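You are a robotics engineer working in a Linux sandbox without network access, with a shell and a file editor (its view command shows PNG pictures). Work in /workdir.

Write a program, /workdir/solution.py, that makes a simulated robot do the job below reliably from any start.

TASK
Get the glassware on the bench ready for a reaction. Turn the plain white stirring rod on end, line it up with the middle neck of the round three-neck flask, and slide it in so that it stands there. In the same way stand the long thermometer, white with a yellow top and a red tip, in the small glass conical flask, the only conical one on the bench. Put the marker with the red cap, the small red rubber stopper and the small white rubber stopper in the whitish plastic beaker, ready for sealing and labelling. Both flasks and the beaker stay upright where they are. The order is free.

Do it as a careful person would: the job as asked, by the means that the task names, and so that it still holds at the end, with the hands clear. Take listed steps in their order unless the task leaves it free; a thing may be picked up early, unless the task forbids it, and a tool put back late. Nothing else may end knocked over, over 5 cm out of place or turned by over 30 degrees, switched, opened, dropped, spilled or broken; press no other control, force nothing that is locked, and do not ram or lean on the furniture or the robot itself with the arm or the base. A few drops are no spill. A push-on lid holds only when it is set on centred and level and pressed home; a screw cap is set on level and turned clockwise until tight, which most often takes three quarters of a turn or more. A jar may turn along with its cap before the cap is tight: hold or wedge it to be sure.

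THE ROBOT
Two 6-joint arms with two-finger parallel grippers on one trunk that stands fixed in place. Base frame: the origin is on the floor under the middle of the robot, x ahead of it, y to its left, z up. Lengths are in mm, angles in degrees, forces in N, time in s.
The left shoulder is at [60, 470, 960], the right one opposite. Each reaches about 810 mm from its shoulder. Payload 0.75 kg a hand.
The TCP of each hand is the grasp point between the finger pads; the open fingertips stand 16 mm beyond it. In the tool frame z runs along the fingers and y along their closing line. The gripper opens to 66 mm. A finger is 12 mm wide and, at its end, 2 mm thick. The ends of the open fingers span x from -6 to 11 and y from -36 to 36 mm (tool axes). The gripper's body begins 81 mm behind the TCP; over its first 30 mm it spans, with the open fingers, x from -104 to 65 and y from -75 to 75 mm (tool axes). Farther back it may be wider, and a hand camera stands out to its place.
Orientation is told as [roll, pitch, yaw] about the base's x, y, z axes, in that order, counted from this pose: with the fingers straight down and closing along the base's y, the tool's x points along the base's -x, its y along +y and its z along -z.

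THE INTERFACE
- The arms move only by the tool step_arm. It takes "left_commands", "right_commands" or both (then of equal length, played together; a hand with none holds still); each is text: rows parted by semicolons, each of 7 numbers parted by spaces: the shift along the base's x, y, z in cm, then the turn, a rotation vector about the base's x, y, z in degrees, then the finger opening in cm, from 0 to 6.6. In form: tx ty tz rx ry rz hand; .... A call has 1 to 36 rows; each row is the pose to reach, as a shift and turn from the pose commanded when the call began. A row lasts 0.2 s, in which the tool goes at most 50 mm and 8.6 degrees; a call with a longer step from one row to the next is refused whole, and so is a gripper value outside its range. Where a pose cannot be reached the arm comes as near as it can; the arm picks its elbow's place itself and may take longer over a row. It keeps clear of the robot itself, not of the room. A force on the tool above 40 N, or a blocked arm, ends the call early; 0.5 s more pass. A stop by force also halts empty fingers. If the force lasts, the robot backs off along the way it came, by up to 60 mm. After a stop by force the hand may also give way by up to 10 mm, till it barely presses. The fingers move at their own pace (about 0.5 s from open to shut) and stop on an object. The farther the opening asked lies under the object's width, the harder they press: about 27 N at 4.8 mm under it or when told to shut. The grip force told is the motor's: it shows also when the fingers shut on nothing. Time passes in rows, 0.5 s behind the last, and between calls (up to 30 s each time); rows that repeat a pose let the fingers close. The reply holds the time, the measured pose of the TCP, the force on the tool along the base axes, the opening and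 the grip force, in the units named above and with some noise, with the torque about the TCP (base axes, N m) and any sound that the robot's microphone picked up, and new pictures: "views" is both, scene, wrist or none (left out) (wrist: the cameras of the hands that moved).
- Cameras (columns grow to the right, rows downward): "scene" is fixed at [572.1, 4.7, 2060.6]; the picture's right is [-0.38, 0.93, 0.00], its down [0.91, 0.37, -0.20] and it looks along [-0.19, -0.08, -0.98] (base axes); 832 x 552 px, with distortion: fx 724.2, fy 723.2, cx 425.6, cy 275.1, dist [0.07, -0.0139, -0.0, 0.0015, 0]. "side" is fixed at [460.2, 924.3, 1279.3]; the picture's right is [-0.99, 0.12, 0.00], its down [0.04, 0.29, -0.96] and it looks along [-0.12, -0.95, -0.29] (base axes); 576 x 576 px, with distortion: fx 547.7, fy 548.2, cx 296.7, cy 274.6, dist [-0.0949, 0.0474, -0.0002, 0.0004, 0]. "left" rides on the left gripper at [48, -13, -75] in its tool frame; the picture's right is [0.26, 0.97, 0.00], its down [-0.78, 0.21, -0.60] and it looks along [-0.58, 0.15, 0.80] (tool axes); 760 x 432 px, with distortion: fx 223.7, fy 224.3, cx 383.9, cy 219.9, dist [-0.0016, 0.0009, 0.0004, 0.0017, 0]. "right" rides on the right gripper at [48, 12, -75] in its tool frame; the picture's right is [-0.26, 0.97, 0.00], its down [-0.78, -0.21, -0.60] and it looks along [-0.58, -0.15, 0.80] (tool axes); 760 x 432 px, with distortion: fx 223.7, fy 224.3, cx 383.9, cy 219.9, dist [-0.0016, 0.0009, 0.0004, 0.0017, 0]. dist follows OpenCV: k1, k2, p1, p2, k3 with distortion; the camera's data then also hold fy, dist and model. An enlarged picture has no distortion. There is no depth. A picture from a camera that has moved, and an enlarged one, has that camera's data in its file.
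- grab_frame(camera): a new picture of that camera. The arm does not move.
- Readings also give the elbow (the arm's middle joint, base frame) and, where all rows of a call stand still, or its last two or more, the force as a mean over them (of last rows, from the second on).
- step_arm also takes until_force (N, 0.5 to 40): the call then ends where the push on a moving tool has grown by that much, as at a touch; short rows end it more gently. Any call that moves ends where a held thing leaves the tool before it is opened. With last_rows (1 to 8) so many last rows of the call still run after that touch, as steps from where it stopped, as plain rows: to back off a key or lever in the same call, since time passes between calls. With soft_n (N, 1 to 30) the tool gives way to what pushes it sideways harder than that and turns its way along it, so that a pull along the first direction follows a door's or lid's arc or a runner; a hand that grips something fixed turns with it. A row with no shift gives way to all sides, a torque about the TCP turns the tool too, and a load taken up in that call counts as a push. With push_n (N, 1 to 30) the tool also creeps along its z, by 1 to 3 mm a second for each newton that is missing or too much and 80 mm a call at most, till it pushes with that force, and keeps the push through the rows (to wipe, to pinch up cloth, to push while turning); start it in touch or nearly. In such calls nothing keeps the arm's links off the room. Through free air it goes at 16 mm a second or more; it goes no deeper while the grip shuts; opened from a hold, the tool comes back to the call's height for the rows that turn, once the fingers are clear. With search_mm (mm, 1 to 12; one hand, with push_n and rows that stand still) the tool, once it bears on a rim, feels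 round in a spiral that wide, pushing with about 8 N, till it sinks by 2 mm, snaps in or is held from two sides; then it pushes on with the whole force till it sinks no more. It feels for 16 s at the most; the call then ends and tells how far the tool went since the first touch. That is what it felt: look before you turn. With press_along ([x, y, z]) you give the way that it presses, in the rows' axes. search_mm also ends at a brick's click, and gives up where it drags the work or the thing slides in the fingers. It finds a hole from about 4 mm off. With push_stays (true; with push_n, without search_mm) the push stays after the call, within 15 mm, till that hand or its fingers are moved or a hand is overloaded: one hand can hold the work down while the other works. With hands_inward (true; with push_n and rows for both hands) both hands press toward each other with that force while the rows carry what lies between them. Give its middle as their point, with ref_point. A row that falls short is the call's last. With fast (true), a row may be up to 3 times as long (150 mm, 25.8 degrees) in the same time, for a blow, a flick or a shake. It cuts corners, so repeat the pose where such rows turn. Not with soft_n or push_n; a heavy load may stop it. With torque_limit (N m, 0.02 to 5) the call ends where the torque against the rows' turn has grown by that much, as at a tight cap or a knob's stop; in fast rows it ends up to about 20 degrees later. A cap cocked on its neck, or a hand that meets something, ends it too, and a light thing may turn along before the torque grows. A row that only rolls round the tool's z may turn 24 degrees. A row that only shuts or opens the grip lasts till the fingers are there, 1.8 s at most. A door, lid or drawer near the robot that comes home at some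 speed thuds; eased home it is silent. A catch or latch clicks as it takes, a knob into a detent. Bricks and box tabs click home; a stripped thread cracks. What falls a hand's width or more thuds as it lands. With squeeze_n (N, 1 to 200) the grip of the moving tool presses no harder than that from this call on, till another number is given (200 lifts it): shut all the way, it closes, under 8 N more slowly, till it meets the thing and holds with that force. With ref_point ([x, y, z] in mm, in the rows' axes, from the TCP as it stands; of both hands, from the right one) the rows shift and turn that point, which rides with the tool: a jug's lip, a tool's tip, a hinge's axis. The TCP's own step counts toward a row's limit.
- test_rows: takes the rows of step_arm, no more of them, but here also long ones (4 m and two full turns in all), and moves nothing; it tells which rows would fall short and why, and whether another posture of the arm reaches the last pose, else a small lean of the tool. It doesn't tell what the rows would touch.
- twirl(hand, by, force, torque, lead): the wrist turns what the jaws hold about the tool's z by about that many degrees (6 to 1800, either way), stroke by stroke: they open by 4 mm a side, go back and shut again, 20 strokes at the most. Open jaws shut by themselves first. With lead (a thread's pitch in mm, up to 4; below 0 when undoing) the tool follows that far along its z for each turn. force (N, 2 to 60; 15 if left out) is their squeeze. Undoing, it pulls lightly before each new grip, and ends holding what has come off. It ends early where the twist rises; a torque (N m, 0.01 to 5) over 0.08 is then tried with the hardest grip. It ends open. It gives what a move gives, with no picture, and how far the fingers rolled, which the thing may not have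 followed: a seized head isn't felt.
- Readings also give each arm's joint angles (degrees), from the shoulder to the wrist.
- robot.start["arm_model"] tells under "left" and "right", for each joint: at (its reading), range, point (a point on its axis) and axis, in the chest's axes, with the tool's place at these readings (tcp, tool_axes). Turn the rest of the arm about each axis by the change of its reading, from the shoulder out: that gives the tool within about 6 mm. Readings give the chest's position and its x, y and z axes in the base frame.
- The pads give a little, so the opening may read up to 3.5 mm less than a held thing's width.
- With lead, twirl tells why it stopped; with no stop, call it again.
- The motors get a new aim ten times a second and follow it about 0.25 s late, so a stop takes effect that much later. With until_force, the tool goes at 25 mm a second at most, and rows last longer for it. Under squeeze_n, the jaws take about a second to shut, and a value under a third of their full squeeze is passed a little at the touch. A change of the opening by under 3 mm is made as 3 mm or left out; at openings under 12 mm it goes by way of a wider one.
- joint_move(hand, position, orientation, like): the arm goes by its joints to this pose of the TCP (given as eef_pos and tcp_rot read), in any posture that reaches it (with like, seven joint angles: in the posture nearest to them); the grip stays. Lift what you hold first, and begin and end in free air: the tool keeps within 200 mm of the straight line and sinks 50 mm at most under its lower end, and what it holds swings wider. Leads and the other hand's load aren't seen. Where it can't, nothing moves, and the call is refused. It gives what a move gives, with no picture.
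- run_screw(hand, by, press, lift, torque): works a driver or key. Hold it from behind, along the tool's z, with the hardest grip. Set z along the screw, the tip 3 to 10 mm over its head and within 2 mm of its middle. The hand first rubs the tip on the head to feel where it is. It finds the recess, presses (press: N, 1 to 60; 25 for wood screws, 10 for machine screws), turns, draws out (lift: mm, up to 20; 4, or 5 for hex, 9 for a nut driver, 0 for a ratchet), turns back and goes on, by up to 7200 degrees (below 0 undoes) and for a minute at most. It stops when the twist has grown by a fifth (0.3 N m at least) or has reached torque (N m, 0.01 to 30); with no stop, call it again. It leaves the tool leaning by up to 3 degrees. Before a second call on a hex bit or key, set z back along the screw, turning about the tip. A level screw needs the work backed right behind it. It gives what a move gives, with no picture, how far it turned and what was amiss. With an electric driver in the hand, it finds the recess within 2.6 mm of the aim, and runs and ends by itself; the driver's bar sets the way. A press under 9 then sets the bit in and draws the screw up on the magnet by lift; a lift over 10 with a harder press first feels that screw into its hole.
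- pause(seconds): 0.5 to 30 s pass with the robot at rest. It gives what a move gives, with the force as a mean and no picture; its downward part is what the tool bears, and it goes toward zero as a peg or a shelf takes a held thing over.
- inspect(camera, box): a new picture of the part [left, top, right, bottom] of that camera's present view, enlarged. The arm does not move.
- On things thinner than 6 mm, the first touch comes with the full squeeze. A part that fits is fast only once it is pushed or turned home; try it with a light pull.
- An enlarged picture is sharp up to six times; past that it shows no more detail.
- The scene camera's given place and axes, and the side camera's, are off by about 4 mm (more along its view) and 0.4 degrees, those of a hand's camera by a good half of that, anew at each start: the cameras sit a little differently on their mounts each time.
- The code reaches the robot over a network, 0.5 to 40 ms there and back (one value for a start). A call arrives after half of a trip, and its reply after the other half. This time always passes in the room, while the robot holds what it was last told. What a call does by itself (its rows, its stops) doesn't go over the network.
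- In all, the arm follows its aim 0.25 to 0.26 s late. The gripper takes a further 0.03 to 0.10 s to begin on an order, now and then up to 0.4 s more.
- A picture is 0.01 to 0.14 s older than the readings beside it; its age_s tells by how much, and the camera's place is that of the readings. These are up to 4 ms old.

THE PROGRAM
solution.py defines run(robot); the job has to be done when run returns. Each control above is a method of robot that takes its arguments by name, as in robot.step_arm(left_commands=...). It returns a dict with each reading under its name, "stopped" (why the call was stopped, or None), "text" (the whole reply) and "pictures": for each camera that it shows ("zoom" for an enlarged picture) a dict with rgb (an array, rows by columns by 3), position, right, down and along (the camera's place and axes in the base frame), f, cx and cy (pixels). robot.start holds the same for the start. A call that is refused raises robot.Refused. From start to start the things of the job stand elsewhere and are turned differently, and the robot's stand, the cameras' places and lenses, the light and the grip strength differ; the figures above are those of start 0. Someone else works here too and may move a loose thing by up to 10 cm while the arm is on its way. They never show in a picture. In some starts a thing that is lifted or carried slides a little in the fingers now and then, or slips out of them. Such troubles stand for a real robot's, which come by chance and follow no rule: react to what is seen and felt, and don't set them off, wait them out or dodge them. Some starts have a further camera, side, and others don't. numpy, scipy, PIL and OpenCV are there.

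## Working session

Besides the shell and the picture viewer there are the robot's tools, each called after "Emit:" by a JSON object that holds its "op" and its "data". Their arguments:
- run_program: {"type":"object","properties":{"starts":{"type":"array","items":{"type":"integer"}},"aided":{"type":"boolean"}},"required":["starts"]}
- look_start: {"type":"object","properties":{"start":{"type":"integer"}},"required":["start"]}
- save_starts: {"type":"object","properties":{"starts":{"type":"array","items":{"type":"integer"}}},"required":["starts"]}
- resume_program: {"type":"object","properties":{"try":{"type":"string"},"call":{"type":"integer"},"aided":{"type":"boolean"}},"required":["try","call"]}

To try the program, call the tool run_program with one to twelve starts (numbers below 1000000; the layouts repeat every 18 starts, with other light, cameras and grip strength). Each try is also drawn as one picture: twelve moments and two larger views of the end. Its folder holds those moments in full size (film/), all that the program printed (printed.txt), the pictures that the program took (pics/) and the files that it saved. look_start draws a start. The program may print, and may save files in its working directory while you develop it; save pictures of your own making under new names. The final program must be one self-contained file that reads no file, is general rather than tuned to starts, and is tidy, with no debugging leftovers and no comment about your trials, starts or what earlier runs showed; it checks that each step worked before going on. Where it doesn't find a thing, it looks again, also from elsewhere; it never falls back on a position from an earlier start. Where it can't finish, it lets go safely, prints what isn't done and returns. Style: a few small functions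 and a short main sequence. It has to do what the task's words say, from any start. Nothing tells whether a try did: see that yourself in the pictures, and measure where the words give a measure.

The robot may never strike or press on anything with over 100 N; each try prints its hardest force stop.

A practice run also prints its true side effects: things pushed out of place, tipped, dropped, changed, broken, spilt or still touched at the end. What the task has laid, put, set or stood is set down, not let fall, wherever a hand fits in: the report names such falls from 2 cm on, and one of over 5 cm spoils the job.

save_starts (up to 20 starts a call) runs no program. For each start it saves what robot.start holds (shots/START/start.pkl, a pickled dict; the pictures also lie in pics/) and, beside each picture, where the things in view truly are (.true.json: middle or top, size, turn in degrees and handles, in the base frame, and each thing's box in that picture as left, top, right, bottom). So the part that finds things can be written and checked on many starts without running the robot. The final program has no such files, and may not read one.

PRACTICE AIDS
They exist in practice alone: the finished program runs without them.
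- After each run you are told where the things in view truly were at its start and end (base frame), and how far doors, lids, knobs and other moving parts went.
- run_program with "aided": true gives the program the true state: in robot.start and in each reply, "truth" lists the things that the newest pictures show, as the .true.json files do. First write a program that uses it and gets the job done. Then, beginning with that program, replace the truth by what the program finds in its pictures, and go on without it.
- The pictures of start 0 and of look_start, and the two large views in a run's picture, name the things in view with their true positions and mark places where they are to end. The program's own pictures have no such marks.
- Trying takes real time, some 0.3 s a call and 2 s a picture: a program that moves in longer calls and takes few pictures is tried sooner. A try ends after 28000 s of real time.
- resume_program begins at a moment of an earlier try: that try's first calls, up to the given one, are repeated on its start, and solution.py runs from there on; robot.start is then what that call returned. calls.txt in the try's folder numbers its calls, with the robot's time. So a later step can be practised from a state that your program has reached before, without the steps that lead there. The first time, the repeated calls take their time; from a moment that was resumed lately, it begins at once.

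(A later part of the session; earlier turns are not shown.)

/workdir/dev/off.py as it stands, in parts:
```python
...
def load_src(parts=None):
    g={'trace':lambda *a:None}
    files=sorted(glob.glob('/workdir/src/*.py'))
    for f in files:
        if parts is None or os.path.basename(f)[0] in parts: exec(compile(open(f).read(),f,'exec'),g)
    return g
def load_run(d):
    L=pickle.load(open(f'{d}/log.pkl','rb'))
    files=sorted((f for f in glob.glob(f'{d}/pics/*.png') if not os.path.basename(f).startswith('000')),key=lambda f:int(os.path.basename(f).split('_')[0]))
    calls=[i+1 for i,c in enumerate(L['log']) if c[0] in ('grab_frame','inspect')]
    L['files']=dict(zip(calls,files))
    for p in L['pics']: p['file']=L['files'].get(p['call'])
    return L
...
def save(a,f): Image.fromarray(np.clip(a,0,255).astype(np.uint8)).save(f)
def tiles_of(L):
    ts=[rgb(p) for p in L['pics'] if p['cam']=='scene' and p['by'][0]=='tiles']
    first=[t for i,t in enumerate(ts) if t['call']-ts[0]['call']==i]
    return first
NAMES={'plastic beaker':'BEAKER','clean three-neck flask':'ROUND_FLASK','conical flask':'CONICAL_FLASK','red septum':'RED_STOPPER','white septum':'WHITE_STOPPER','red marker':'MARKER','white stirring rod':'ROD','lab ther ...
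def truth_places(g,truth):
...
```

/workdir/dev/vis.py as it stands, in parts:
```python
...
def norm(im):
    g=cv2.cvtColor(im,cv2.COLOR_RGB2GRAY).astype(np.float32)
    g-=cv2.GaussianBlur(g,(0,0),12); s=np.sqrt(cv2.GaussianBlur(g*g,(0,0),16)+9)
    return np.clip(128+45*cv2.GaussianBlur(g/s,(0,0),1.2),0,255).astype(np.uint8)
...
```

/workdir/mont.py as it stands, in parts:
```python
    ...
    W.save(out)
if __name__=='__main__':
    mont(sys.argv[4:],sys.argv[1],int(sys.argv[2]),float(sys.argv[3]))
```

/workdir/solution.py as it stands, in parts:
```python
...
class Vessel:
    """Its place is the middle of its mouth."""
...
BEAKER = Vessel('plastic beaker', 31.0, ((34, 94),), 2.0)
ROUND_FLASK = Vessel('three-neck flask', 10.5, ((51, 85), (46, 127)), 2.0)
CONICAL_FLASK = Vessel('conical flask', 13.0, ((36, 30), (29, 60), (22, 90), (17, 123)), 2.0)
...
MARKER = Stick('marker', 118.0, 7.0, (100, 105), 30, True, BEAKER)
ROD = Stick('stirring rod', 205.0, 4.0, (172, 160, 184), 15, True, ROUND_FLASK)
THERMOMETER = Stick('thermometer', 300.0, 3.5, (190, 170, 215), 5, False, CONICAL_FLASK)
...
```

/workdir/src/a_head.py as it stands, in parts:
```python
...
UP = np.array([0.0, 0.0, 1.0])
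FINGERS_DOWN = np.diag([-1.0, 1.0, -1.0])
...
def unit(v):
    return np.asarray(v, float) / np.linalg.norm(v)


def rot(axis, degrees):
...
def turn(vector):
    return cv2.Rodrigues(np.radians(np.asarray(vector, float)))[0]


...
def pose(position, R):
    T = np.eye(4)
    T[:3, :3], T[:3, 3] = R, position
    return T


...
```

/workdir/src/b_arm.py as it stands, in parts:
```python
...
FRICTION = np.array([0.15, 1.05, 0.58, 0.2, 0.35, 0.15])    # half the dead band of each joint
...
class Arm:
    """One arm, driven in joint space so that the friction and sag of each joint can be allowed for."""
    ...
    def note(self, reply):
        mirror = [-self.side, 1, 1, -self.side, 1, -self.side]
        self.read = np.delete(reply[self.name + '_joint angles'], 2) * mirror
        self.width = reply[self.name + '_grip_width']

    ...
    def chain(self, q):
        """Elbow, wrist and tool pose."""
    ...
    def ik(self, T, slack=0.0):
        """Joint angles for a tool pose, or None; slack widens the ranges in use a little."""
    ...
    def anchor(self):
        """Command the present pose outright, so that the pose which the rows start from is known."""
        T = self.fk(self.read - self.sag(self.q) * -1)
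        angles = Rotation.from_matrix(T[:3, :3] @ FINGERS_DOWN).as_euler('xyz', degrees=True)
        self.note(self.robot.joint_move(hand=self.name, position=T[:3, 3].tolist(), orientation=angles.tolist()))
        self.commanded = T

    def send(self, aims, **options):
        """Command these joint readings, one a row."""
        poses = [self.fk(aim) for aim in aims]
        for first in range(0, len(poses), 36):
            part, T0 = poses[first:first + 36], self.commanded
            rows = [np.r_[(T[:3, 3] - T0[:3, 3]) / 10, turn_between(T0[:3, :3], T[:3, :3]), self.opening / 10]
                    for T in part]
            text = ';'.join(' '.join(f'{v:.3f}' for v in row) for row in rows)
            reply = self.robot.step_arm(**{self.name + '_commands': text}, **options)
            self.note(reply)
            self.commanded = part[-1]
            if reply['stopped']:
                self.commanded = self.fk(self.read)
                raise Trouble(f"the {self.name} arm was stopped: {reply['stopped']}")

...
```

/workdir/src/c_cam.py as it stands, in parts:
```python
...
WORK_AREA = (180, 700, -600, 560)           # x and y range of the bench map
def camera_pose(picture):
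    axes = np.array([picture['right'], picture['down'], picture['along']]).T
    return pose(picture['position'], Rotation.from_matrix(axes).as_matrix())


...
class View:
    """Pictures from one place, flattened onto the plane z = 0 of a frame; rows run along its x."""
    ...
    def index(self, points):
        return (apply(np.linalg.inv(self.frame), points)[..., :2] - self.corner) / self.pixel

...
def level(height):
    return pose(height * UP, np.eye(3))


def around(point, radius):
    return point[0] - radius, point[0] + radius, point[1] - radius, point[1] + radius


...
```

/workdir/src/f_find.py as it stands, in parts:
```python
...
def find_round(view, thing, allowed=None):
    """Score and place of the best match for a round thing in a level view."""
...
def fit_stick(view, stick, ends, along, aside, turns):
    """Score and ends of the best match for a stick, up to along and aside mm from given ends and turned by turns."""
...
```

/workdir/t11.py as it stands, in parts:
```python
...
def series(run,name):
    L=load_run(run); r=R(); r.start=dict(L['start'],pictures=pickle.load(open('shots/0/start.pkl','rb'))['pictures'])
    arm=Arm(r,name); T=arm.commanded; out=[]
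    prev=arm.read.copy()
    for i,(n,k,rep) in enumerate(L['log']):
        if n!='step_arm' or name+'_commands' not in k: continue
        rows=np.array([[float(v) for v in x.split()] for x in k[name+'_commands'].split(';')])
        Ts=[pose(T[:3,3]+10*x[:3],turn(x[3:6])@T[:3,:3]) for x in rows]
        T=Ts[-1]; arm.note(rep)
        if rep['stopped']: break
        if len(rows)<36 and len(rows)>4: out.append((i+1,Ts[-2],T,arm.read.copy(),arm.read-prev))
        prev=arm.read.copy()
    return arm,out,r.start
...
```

View /workdir/v/a.png

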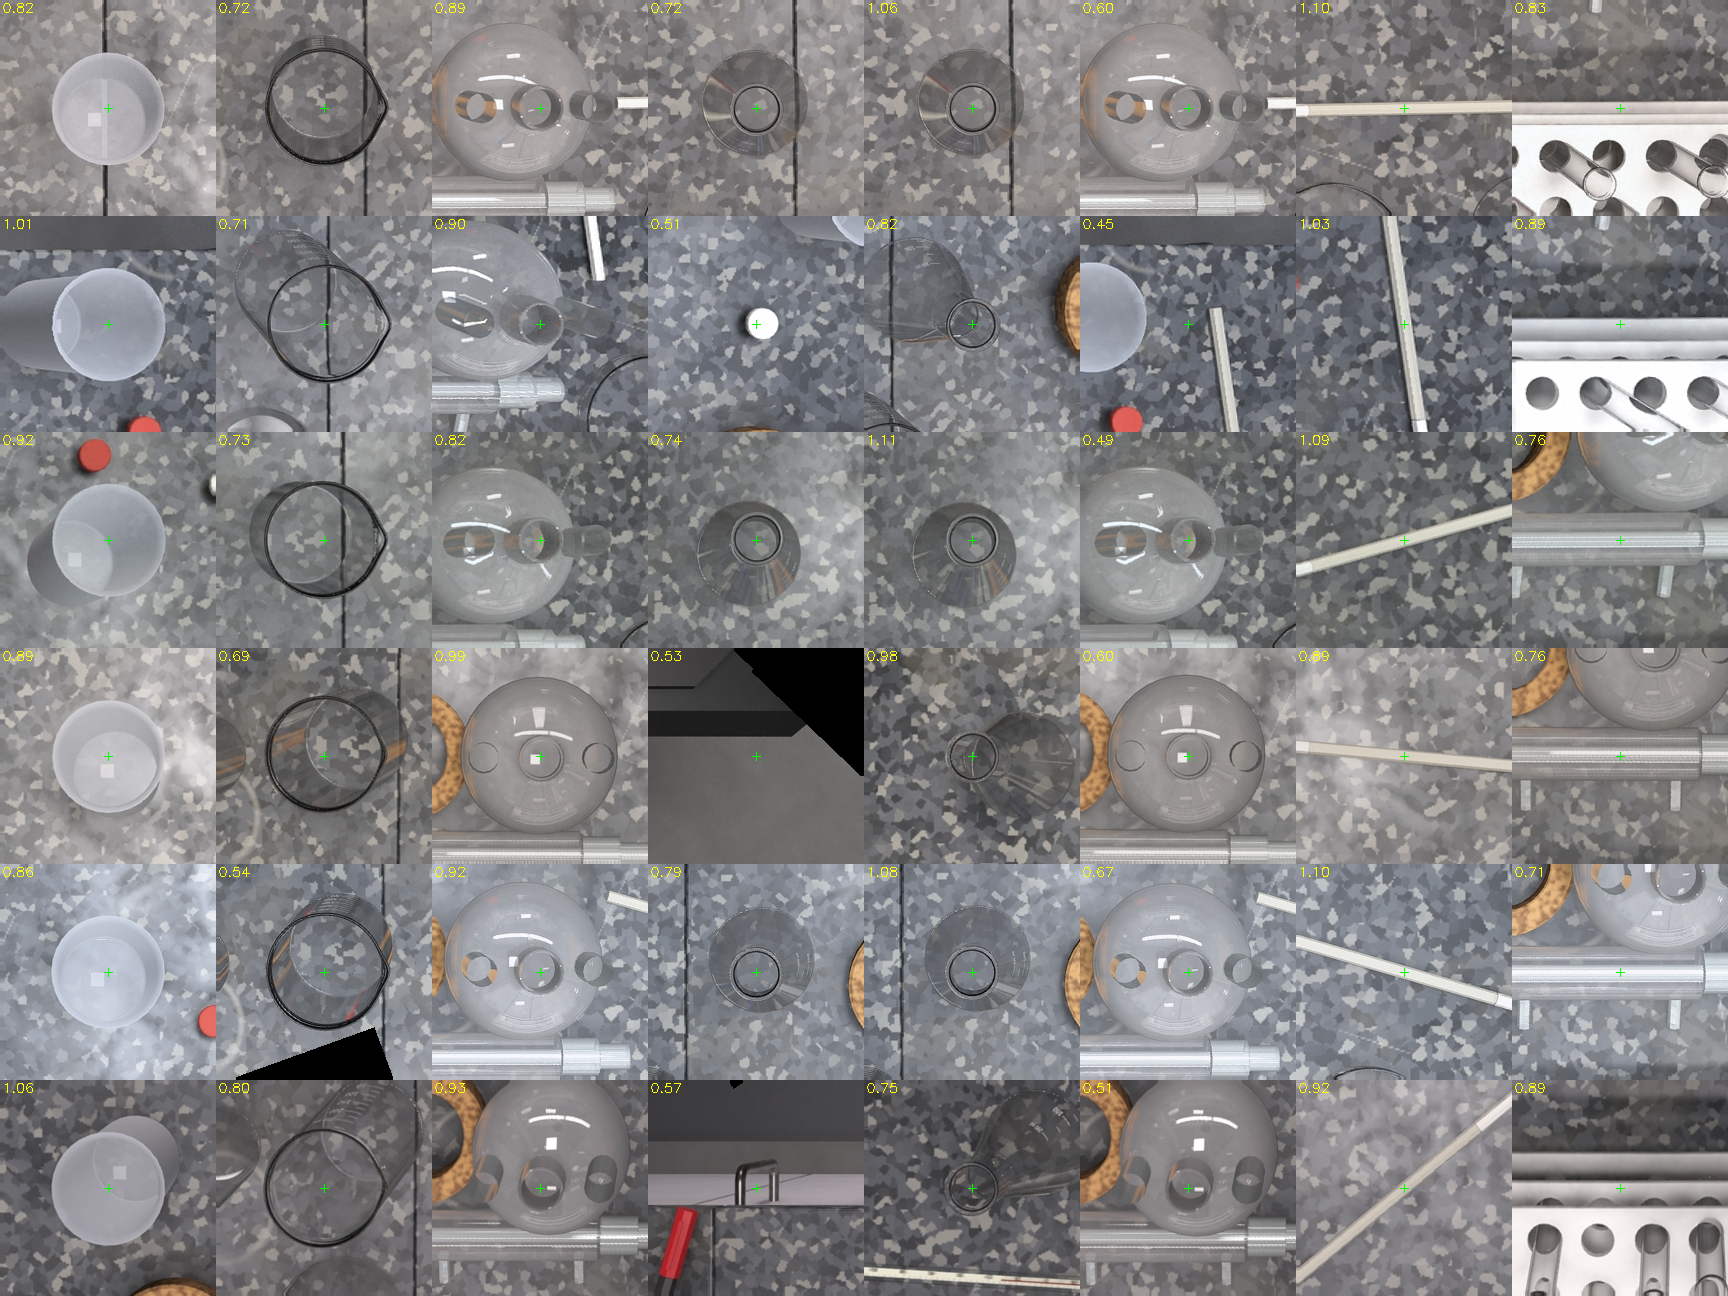

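```bash
cd /workdir && python3 - <<'EOF'
s=open('src/e_things.py').read()
s=s.replace("""BEAKER = Vessel('plastic beaker', ((34, 94),), (('edge', 0.9, 33.3, 34.7, 94), ('plain', 0.3, 0, 30, 94)))""",
"""BEAKER = Vessel('plastic beaker', ((34, 94),), (('edge', 0.7, 33.3, 34.7, 94), ('plain', 0.35, 0, 30, 94),
                                                ('light', 0.3, 32, 33.6, 94), ('light', -0.1, 35, 38, 94)))""")
s=s.replace("""(('edge', 1.0, 11.2, 13.8, 127), ('plain', 0.7, 20, 45, 51), ('plain', -0.3, 58, 70, 51)))""",
"""(('edge', 0.9, 11.2, 13.8, 127), ('light', 0.25, 13.1, 13.9, 127), ('plain', 0.6, 25, 47, 51),
                      ('edge', 0.5, 50, 53.5, 51), ('plain', -0.3, 58, 70, 51)))""")
s=s.replace("('edge', 0.8, 3.1, 4.5, 0, 205), ('light', 0.2, 0, 3.2, 0, 205), ('light', -0.1, 5, 8, 0, 205),","('edge', 0.9, 3.1, 4.3, 0, 205), ('edge', -0.4, 6.5, 9, 0, 205), ('light', 0.2, 0, 3.2, 0, 205),")
s=s.replace("('edge', 0.5, 2, 3.4, 48, 275), ('light', 0.15, 0, 2.4, 48, 275),\n                                    ('light', -0.15, 4, 7, 48, 275), ('red', 0.3, 0, 2.4, 2, 15),","('edge', 0.4, 0, 3.4, 48, 275), ('light', 0.15, 0, 2.4, 48, 275),\n                                    ('red', 0.3, 0, 2.4, 2, 15),")
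open('src/e_things.py','w').write(s)
EOF
python3 t14.py 0.7 > v/o1.txt &
cat > t16.py <<'EOF'
from dev.off import *
cv2.setNumThreads(1)
g=load_src('abcdefg');globals().update(g)
ims=[]
for run in ('runs/005_start2','runs/005_start0'):
    L=load_run(run); pl=truth_places(g,L['start']['truth'])
    scene=[p for p in L['pics'] if p['cam']=='scene'][-1]['pose']
    V=View([dict(t,pose=scene) for t in tiles_of(L)],level(885),WORK_AREA,0.7)
    found={k:(find_stick if isinstance(k,Stick) else find_round)(V,k)[1] for k in VESSELS+JOB}
    for k in found:
        if isinstance(k,Stick) and np.linalg.norm(found[k][0]-pl[k][0])>50: found[k]=found[k][::-1]
    print(run,[(found[k]-pl[k]).reshape(-1,3)[:,:2].ravel() for k in found])
    hov=[p for p in L['pics'] if p['by'][0]=='pick' and p['arms'][p['cam']]['opening']>60]
    for p,k in zip(hov,JOB):
        rgb(p); c=found[k].reshape(-1,3).mean(0)
        if isinstance(k,Stick):
            W=View([p],level(880+k.radius),around(c,k.length/2+40)); s,q=fit_stick(W,k,found[k],15,10,np.arange(-4,4.1,.5))
        else:
            W=View([p],level(895),around(c,40)); s,q=find_round(W,k)
        print(' hover',k.name,round(s,2),(q-found[k]).ravel())
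    for p in [p for p in L['pics'] if p['by'][0]=='run' and p['cam']!='scene'][:4]:
        W=View([rgb(p)],level(974),around(found[BEAKER],70)); s,q=find_round(W,BEAKER); print(' beaker',round(s,2),q-found[BEAKER])
        if run[-1]=='2': ims.append(W.rgb)
    for p in [p for p in L['pics'] if p['by'][0]=='close_up' and p['cam']=='scene']:
        k=BEAKER if p['call']<180 else ROUND_FLASK if p['call']<230 else CONICAL_FLASK
        W=View([rgb(p)],level(found[k][2]),around(found[k],90)); s,q=find_round(W,k); print(f' {k.name[:4]} {s:.2f}',(q-found[k])[:2],end='')
    print()
save(np.hstack(ims),'v/a.png')
EOF
python3 t16.py; wait; cat v/o1.txt
```

```text
runs/005_start2 [array([-5.9,  0.4]), array([-7.2, -0.5]), array([-6.5,  0.1]), array([-5.8,  0.1]), array([-6.3, -0.4]), array([-8.39, -0.7 , -8.33,  0.12]), array([-5.66,  0.17, -4.8 , -0.03]), array([-9.11, -0.45, -7.21, -0.39])]
 hover red stopper 1.08 [-0.4  0.2  0. ]
 hover white stopper 1.13 [0.8 0.2 0. ]
 hover marker 0.99 [1.33 1.7  2.   1.33 1.7  2.  ]
 hover stirring rod 0.6 [-1.61  2.24 -1.    0.13  1.82 -1.  ]
 hover thermometer 0.45 [-1.9   3.55  0.5  -1.9   3.55  0.5 ]
 beaker 0.64 [0.2 0.2 0. ]
 beaker 1.09 [2. 2. 0.]
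 beaker 0.64 [2.6 1.4 0. ]
 beaker 1.09 [2.6 1.4 0. ]
 plas 0.96 [2.4 1.2] plas 0.91 [2.4 1.2] plas 0.84 [3.  1.2] plas 0.79 [ 1.2 -3.6] plas 0.84 [ 1.2 -3.6] plas 1.05 [ 1.2 -3. ] thre 0.63 [0. 0.] thre 0.48 [15.6 -2.4] thre 0.48 [13.8 -4.2] thre 0.52 [14.4 -4.2] thre 0.53 [29.4 -3. ] thre 0.54 [29.4 -4.8] coni 0.89 [0. 0.] coni 0.78 [1.8 0. ] coni 0.73 [3.  1.2] coni 0.76 [2.4 0. ] coni 0.86 [0.6 0.6] coni 0.84 [0.  0.6]
runs/005_start0 [array([5.6, 0.2]), array([6.2, 1.3]), array([5.7, 0.8]), array([6.4, 0.2]), array([6.1, 0.9]), array([5.24, 0.15, 5.19, 0.15]), array([ 6.69,  0.22,  7.78, -0.09]), array([ 5.76, -0.08,  5.17, -0.56])]
 hover red stopper 1.07 [-1.   1.4  0. ]
 hover white stopper 1.09 [-0.4  0.2  0. ]
 hover marker 0.79 [-1.44  9.51  2.   -1.44  9.51  2.  ]
 hover stirring rod 0.54 [-0.16  2.55 -1.    1.55  2.04 -1.  ]
 beaker 0.84 [-1.6  2.6  0. ]
 beaker 1.07 [-3.4  2.   0. ]
 beaker 0.84 [-4.6  2.   0. ]
 beaker 1.01 [-3.4  1.4  0. ]
 plas 0.68 [-1.8  0. ] plas 0.67 [-1.8  0. ] plas 0.66 [-2.4  0. ] plas 0.65 [-1.8  0. ] plas 0.62 [-1.8  0. ] plas 0.68 [-1.8  0. ]
['plastic beak', 'three-neck f', 'conical flas', 'red stopper', 'white stoppe', 'marker', 'stirring rod', 'thermometer', 'tall glass b', 'small glass ']
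start0     85> 54   99> 59   98> 67  108> 49   99> 55  101> 50   95> 66   91> 39   52> 34   55> 45! 7.2s 243
start2    111> 72   89> 48   93> 69  108> 46  110> 59  101> 48  104> 72   98> 43   81> 37   75> 58  7.4s 253
start109   89> 51   98> 50  105> 59  108> 47   98> 60  102> 56  110> 73   92> 35   74> 35   74> 62  7.9s 254
start111  114> 72  105> 45   82> 46  108> 47  117> 50  100> 58  100> 75   91> 47   78> 36   80> 79! 7.4s 254
start112   92> 48  104> 58  112> 58  108> 46  103> 56  103> 53  101> 65   90> 44   47> 36   67> 48! 6.3s 254
start113  100> 68   94> 61  108> 49  108> 50  116> 45  103> 50  110> 75   93> 43   77> 35   81> 58  7.2s 254
start114   91> 71   94> 48   93> 59  109> 46   96> 50  100> 49   95> 63   90> 42   79> 32   74> 70! 7.8s 254
start115  102> 63  103> 52  100> 48  107> 45  118> 46  101> 51   97> 64   85> 40   49> 36   78> 47! 8.0s 254
start116   90> 46   99> 67  106> 67  108> 49  109> 54  103> 51  112> 55   95> 46   50> 40   79> 50! 8.3s 254
start118  118> 58   90> 55  103> 58  108> 44  110> 59  100> 50  100> 64   92> 41   64> 38   70> 54! 7.6s 254
start119  118> 74  105> 46   72> 51  108> 51  117> 61   98> 58   95> 72   94> 64   81> 37   76> 74! 9.1s 257
start120  113> 69  107> 59   88> 55  109> 47  110> 58   99> 53  100> 86   99> 46   46> 36   60> 45! 7.1s 266
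```

```bash
cd /workdir && cat > t17.py <<'EOF'
from dev.off import *
cv2.setNumThreads(1)
g=load_src('abcdefg');globals().update(g)
L=load_run('runs/005_start0'); last={}
for i,c in enumerate(L['log']):
    for t in c[2].get('truth',[]):
        if t['name']=='red marker' and last.get(t['name'])!=t['centre'] and i<145: print(i+1,t['centre'],t['yaw']); last[t['name']]=t['centre']
ims=[]
p=[p for p in L['pics'] if p['by'][0]=='pick' and p['arms'][p['cam']]['opening']>60][2]
hov=cv2.resize(rgb(p)['rgb'],None,fx=.6,fy=.6)
for run in ('runs/005_start2','runs/005_start0'):
    L=load_run(run)
    for p in [p for p in L['pics'] if p['by'][0]=='close_up' and p['cam']!='scene']:
        k=MARKER if p['call']<180 else ROD if p['call']<230 else THERMOMETER
        w=p['arms']['left' if p['cam']=='right' else 'right']
        if w['opening']>0 or len(ims)>12: continue
        T=w['pose']; F=T@pose([0,0,0],rot('x',90))
        tilt={MARKER:30,ROD:10,THERMOMETER:0}[k]; hold={MARKER:105,ROD:172,THERMOMETER:190}[k]
        g0=T[:3,3]+T[:3,2]*{MARKER:10,ROD:12,THERMOMETER:11}[k]
        ends=np.array([g0-hold*UP,g0+(k.length-hold)*UP])
        V=View([rgb(p)],F,(-140,240,-40,110))
        s,q=fit_stick(V,k if k is not MARKER else k,ends if k is not MARKER else ends[::-1],20,12,np.arange(-8,8.1,.5))
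        if k is MARKER: q=q[::-1]
        print(p['call'],k.name,round(s,2),(q-ends).ravel())
        im=V.rgb.clip(0,255).astype(np.uint8).copy()
        for e in V.index(q): cv2.circle(im,e[::-1].round().astype(int),3,(0,255,0),1)
        ims.append(im[:,40:170] if k is not MARKER else im[:,70:200])
save(np.hstack(ims),'v/a.png'); save(hov,'v/b.png')
EOF
python3 t17.py
```

```text
1 [360.0, -158.0, 887.0] -175.0
136 [355.0, -159.0, 887.0] -173.0
137 [355.0, -158.0, 932.0] -174.0
140 [440.0, -16.0, 1135.0] 104.0
141 [448.0, -1.0, 1059.0] 104.0
142 [448.0, 0.0, 1059.0] 104.0
143 [449.0, -1.0, 1059.0] 104.0
144 [448.0, -1.0, 1057.0] 104.0
145 [448.0, -1.0, 1058.0] 104.0
149 marker 0.77 [ 6.38  4.19 -6.86  0.35  0.25 -7.08]
153 marker 0.75 [ 6.37  4.33 -8.05  0.42  0.29 -8.27]
157 marker 0.67 [  8.62   5.77 -19.23   0.92   0.62 -19.59]
161 marker 0.62 [ 11.05   7.03 -18.82  -0.2   -0.17 -19.58]
203 stirring rod 0.53 [-0.08  0.88 -4.21 -0.82  2.53 -4.22]
207 stirring rod 0.5 [ 0.68 -1.07 -1.79 -0.76  2.23 -1.83]
211 stirring rod 0.41 [-0.55 -1.42 -0.59 -0.53  2.33 -0.63]
215 stirring rod 0.42 [ 1.13 -3.18 -3.55 -0.61  1.89 -3.62]
259 thermometer 0.46 [5.99 4.31 2.51 1.85 1.09 2.46]
263 thermometer 0.39 [4.55 1.84 4.2  3.63 3.2  4.2 ]
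267 thermometer 0.35 [5.86 3.26 4.25 3.13 2.61 4.24]
271 thermometer 0.37 [6.31 2.58 4.86 2.85 3.01 4.84]
147 marker 0.37 [ 3.97  1.2  -2.97  2.91  1.09 -2.97]
```

View /workdir/v/a.png

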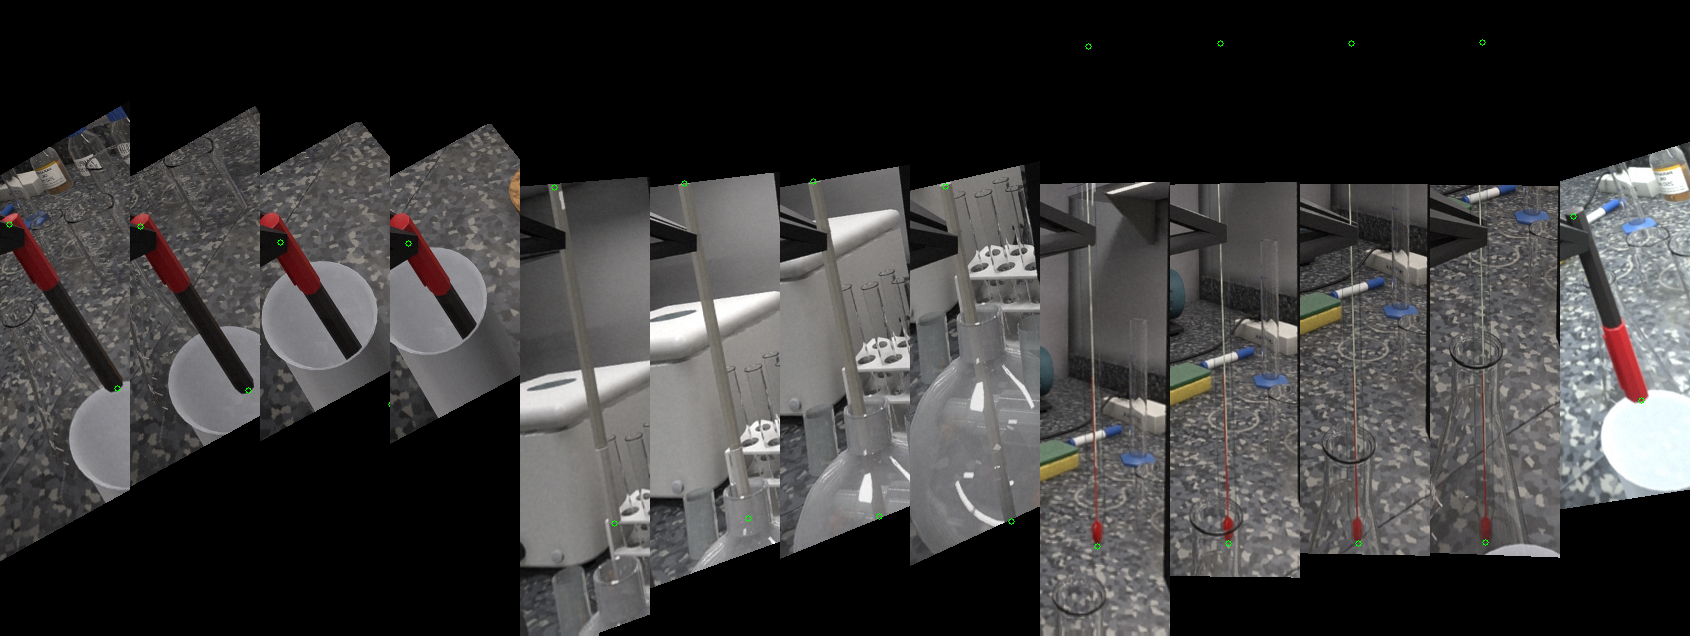

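View /workdir/v/b.png

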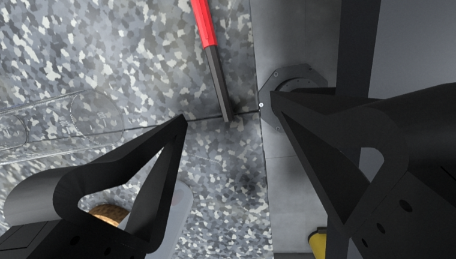

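```bash
cd /workdir && cat > dev/fitjoints.py <<'EOF'
from dev.off import *
globals().update(load_src('abc'))
class R: pass
PICS=pickle.load(open('shots/0/start.pkl','rb'))['pictures']
def series(run,name):
    L=load_run(run); r=R(); r.start=dict(L['start'],pictures=PICS)
    arm=Arm(r,name); T=arm.commanded; out=[]; prev=arm.read.copy(); known=False; ok=True
    for i,(n,k,rep) in enumerate(L['log']):
        if n=='joint_move' and k['hand']==name:
            T=pose(k['position'],Rotation.from_euler('xyz',k['orientation'],degrees=True).as_matrix()@FINGERS_DOWN); known=ok=True; arm.note(rep); prev=arm.read.copy()
        if n!='step_arm' or name+'_commands' not in k: continue
        rows=np.array([[float(v) for v in x.split()] for x in k[name+'_commands'].split(';')])
        Ts=[pose(T[:3,3]+10*x[:3],turn(x[3:6])@T[:3,:3]) for x in rows]
        T=Ts[-1]; arm.note(rep)
        if rep['stopped']: ok=False
        if ok and 5<len(rows)<36:
            ql,qm,qb=(arm.ik(t,slack=25) for t in (Ts[-2],T,Ts[max(0,len(Ts)-9)]))
            if ql is not None and qm is not None and qb is not None:
                way=np.sign(ql-qm)*(np.abs(ql-qm)>0.05)*(np.abs(arm.read-prev)>0.3)
                J=np.array([arm.ik(pose(Ts[-2][:3,3]+e[:3],Ts[-2][:3,:3]@turn(e[3:])),slack=25)-ql for e in np.eye(6)*0.1]).T*10
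                out.append(dict(run=run,name=name,i=i+1,read=arm.read.copy(),ql=ql,way=way,J=J*(not known),speed=(ql-qb)*(len(rows)>10),width=arm.width,g=gravity(arm,arm.read)))
        prev=arm.read.copy()
    return out
def gravity(arm,q):
    el,wr,T=arm.chain(q); waist=rot('z',q[0]); Rf=waist@rot('y',q[1]+q[2])
    axes=np.array([UP,waist[:,1],waist[:,1],Rf[:,2],(Rf@rot('z',q[3]))[:,1],T[:3,2]])
    tq=lambda v: axes@np.cross(v,-UP)
    return np.array([tq(unit(el-arm.shoulder))*[0,1,0,0,0,0],tq(unit(wr-el))*[0,1,1,0,0,0],tq(T[:3,2]),tq(T[:3,0])]).T
if __name__=='__main__':
    runs=[r for p in sys.argv[1:] for r in sorted(glob.glob(f'runs/{p}*'))]
    D=[d for r in runs for n in('left','right') for d in series(r,n)]
    keys=sorted({(d['run'],d['name']) for d in D if d['J'].any()}); K=np.array([keys.index((d['run'],d['name'])) if d['J'].any() else 0 for d in D])
    A={k:np.array([d[k] for d in D]) for k in ('read','ql','way','J','speed','g')}
    def res(x,show=False):
        g,f0,f1,lag=x[:24].reshape(6,4),x[24:30],x[30:36],x[36:42]; E=np.r_[x[42:],np.zeros(6)].reshape(-1,6)
        sag=(A['g']*g).sum(2)
        r=(A['read']-A['ql']-np.einsum('nij,nj->ni',A['J'],E[K])+A['way']*(f0+f1*np.abs(sag))-sag+lag*A['speed'])*np.abs(A['way'])
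        if show: print('n',(r!=0).sum(0),'rms',np.sqrt((r**2).sum(0)/(r!=0).sum(0)),'mad',[round(np.median(np.abs(c[c!=0]))*1.48,2) for c in r.T])
        return np.r_[r.ravel(),x[:24]*0.1,f1*0.2]
    x=np.r_[np.ones(24)*.1,FRICTION,np.zeros(12+6*len(keys))]
    fit=least_squares(res,x,loss='soft_l1',f_scale=0.15); x=fit.x
    np.set_printoptions(precision=3)
    print(x[:24].reshape(6,4)); print(x[24:42].reshape(3,6)); res(x,True)
EOF
time python3 -m dev.fitjoints 005 006
```

```text
[[-0.    -0.    -0.    -0.   ]
 [ 0.954  0.863  0.083  0.027]
 [ 0.     0.433  0.003  0.012]
 [-0.    -0.     0.272 -0.044]
 [ 0.     0.     0.158 -0.056]
 [-0.     0.    -0.     0.15 ]]
[[ 0.008  0.207  0.65   0.15   0.237  0.169]
 [ 0.     0.69  -0.537 -0.227  0.327  0.096]
 [ 0.012  0.004  0.006  0.018  0.006 -0.008]]
n [ 53 134 106  50 111  63] rms [0.245 0.185 0.157 0.199 0.16  0.181] mad [np.float64(0.18), np.float64(0.12), np.float64(0.13), np.float64(0.14), np.float64(0.13), np.float64(0.14)]
real	0m1.168s
user	0m1.420s
sys	0m0.097s
```

```bash
cd /workdir && ls -la . src dev && cat build.py
```

```text
.:
total 152
drwxr-xr-x  9 agent agent  4096 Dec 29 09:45 .
drwxr-xr-x 22 root  root   4096 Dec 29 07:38 ..
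-rw-r--r--  1 agent agent   803 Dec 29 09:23 build.py
drwxr-xr-x  3 agent agent  4096 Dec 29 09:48 dev
-rw-r--r--  1 agent agent   577 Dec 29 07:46 mont.py
drwxr-xr-x  2 agent agent  4096 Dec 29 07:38 pics
drwxr-xr-x 20 agent agent  4096 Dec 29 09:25 runs
drwxr-xr-x 20 agent agent  4096 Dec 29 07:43 shots
-rw-r--r--  1 agent agent 32259 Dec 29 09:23 solution.py
drwxr-xr-x  2 agent agent  4096 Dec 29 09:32 src
drwxr-xr-x  3 agent agent  4096 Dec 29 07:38 start0
-rw-r--r--  1 agent agent   319 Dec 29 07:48 t1.py
-rw-r--r--  1 agent agent  2346 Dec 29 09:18 t10.py
-rw-r--r--  1 agent agent  2808 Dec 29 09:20 t11.py
-rw-r--r--  1 agent agent  1206 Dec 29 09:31 t12.py
-rw-r--r--  1 agent agent   448 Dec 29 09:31 t13.py
-rw-r--r--  1 agent agent  1501 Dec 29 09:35 t14.py
-rw-r--r--  1 agent agent   962 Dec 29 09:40 t15.py
-rw-r--r--  1 agent agent  1726 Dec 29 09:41 t16.py
-rw-r--r--  1 agent agent  1611 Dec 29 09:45 t17.py
-rw-r--r--  1 agent agent  1034 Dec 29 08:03 t2.py
-rw-r--r--  1 agent agent  2325 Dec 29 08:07 t3.py
-rw-r--r--  1 agent agent   742 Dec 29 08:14 t4.py
-rw-r--r--  1 agent agent   937 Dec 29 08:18 t5.py
-rw-r--r--  1 agent agent  1951 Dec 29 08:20 t6.py
-rw-r--r--  1 agent agent  1577 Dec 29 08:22 t7.py
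-rw-r--r--  1 agent agent   376 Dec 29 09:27 t8.py
-rw-r--r--  1 agent agent   630 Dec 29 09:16 t9.py
-rw-r--r--  1 agent agent   697 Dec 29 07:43 tab.py
drwxr-xr-x  2 agent agent  4096 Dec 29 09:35 v

dev:
total 44
drwxr-xr-x 3 agent agent 4096 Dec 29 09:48 .
drwxr-xr-x 9 agent agent 4096 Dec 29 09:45 ..
drwxr-xr-x 2 agent agent 4096 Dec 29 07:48 __pycache__
-rw-r--r-- 1 agent agent 3782 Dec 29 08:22 aided_main.py
-rw-r--r-- 1 agent agent 4201 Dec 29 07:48 base.py
-rw-r--r-- 1 agent agent 2964 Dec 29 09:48 fitjoints.py
-rw-r--r-- 1 agent agent 1575 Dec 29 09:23 footer.py
-rw-r--r-- 1 agent agent 2088 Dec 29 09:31 off.py
-rw-r--r-- 1 agent agent  242 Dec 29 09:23 probe1.py
-rw-r--r-- 1 agent agent 2381 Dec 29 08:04 vis.py

src:
total 64
drwxr-xr-x 2 agent agent 4096 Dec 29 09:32 .
drwxr-xr-x 9 agent agent 4096 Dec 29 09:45 ..
-rw-r--r-- 1 agent agent 1933 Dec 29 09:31 a_head.py
-rw-r--r-- 1 agent agent 8281 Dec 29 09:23 b_arm.py
-rw-r--r-- 1 agent agent 5732 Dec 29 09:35 c_cam.py
-rw-r--r-- 1 agent agent 6746 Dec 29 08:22 d_cell.py
-rw-r--r-- 1 agent agent 4188 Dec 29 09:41 e_things.py
-rw-r--r-- 1 agent agent 4312 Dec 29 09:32 f_find.py
-rw-r--r-- 1 agent agent 7462 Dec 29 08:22 g_plan.py
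import sys, glob, re, ast
mode=sys.argv[1] if len(sys.argv)>1 else 'dev'
parts=sorted(glob.glob('/workdir/src/*.py'))
if mode=='probe': parts=[p for p in parts if not p.endswith('z_main.py')]+[sys.argv[2]]
text='\n\n\n'.join(open(p).read().strip('\n') for p in parts)+'\n'
if mode=='final':
    tree=ast.parse(text); lines=text.split('\n'); drop=set()
    for n in ast.walk(tree):
        if isinstance(n,ast.Expr) and isinstance(n.value,ast.Call) and getattr(n.value.func,'id','')=='trace':
            drop|=set(range(n.lineno-1,n.end_lineno))
    text='\n'.join(l for i,l in enumerate(lines) if i not in drop); ast.parse(text); assert 'trace' not in text
else: text+='\n\n'+open('/workdir/dev/footer.py').read()
open('/workdir/solution.py','w').write(text); print(mode,len(text.split('\n')),'lines')
```

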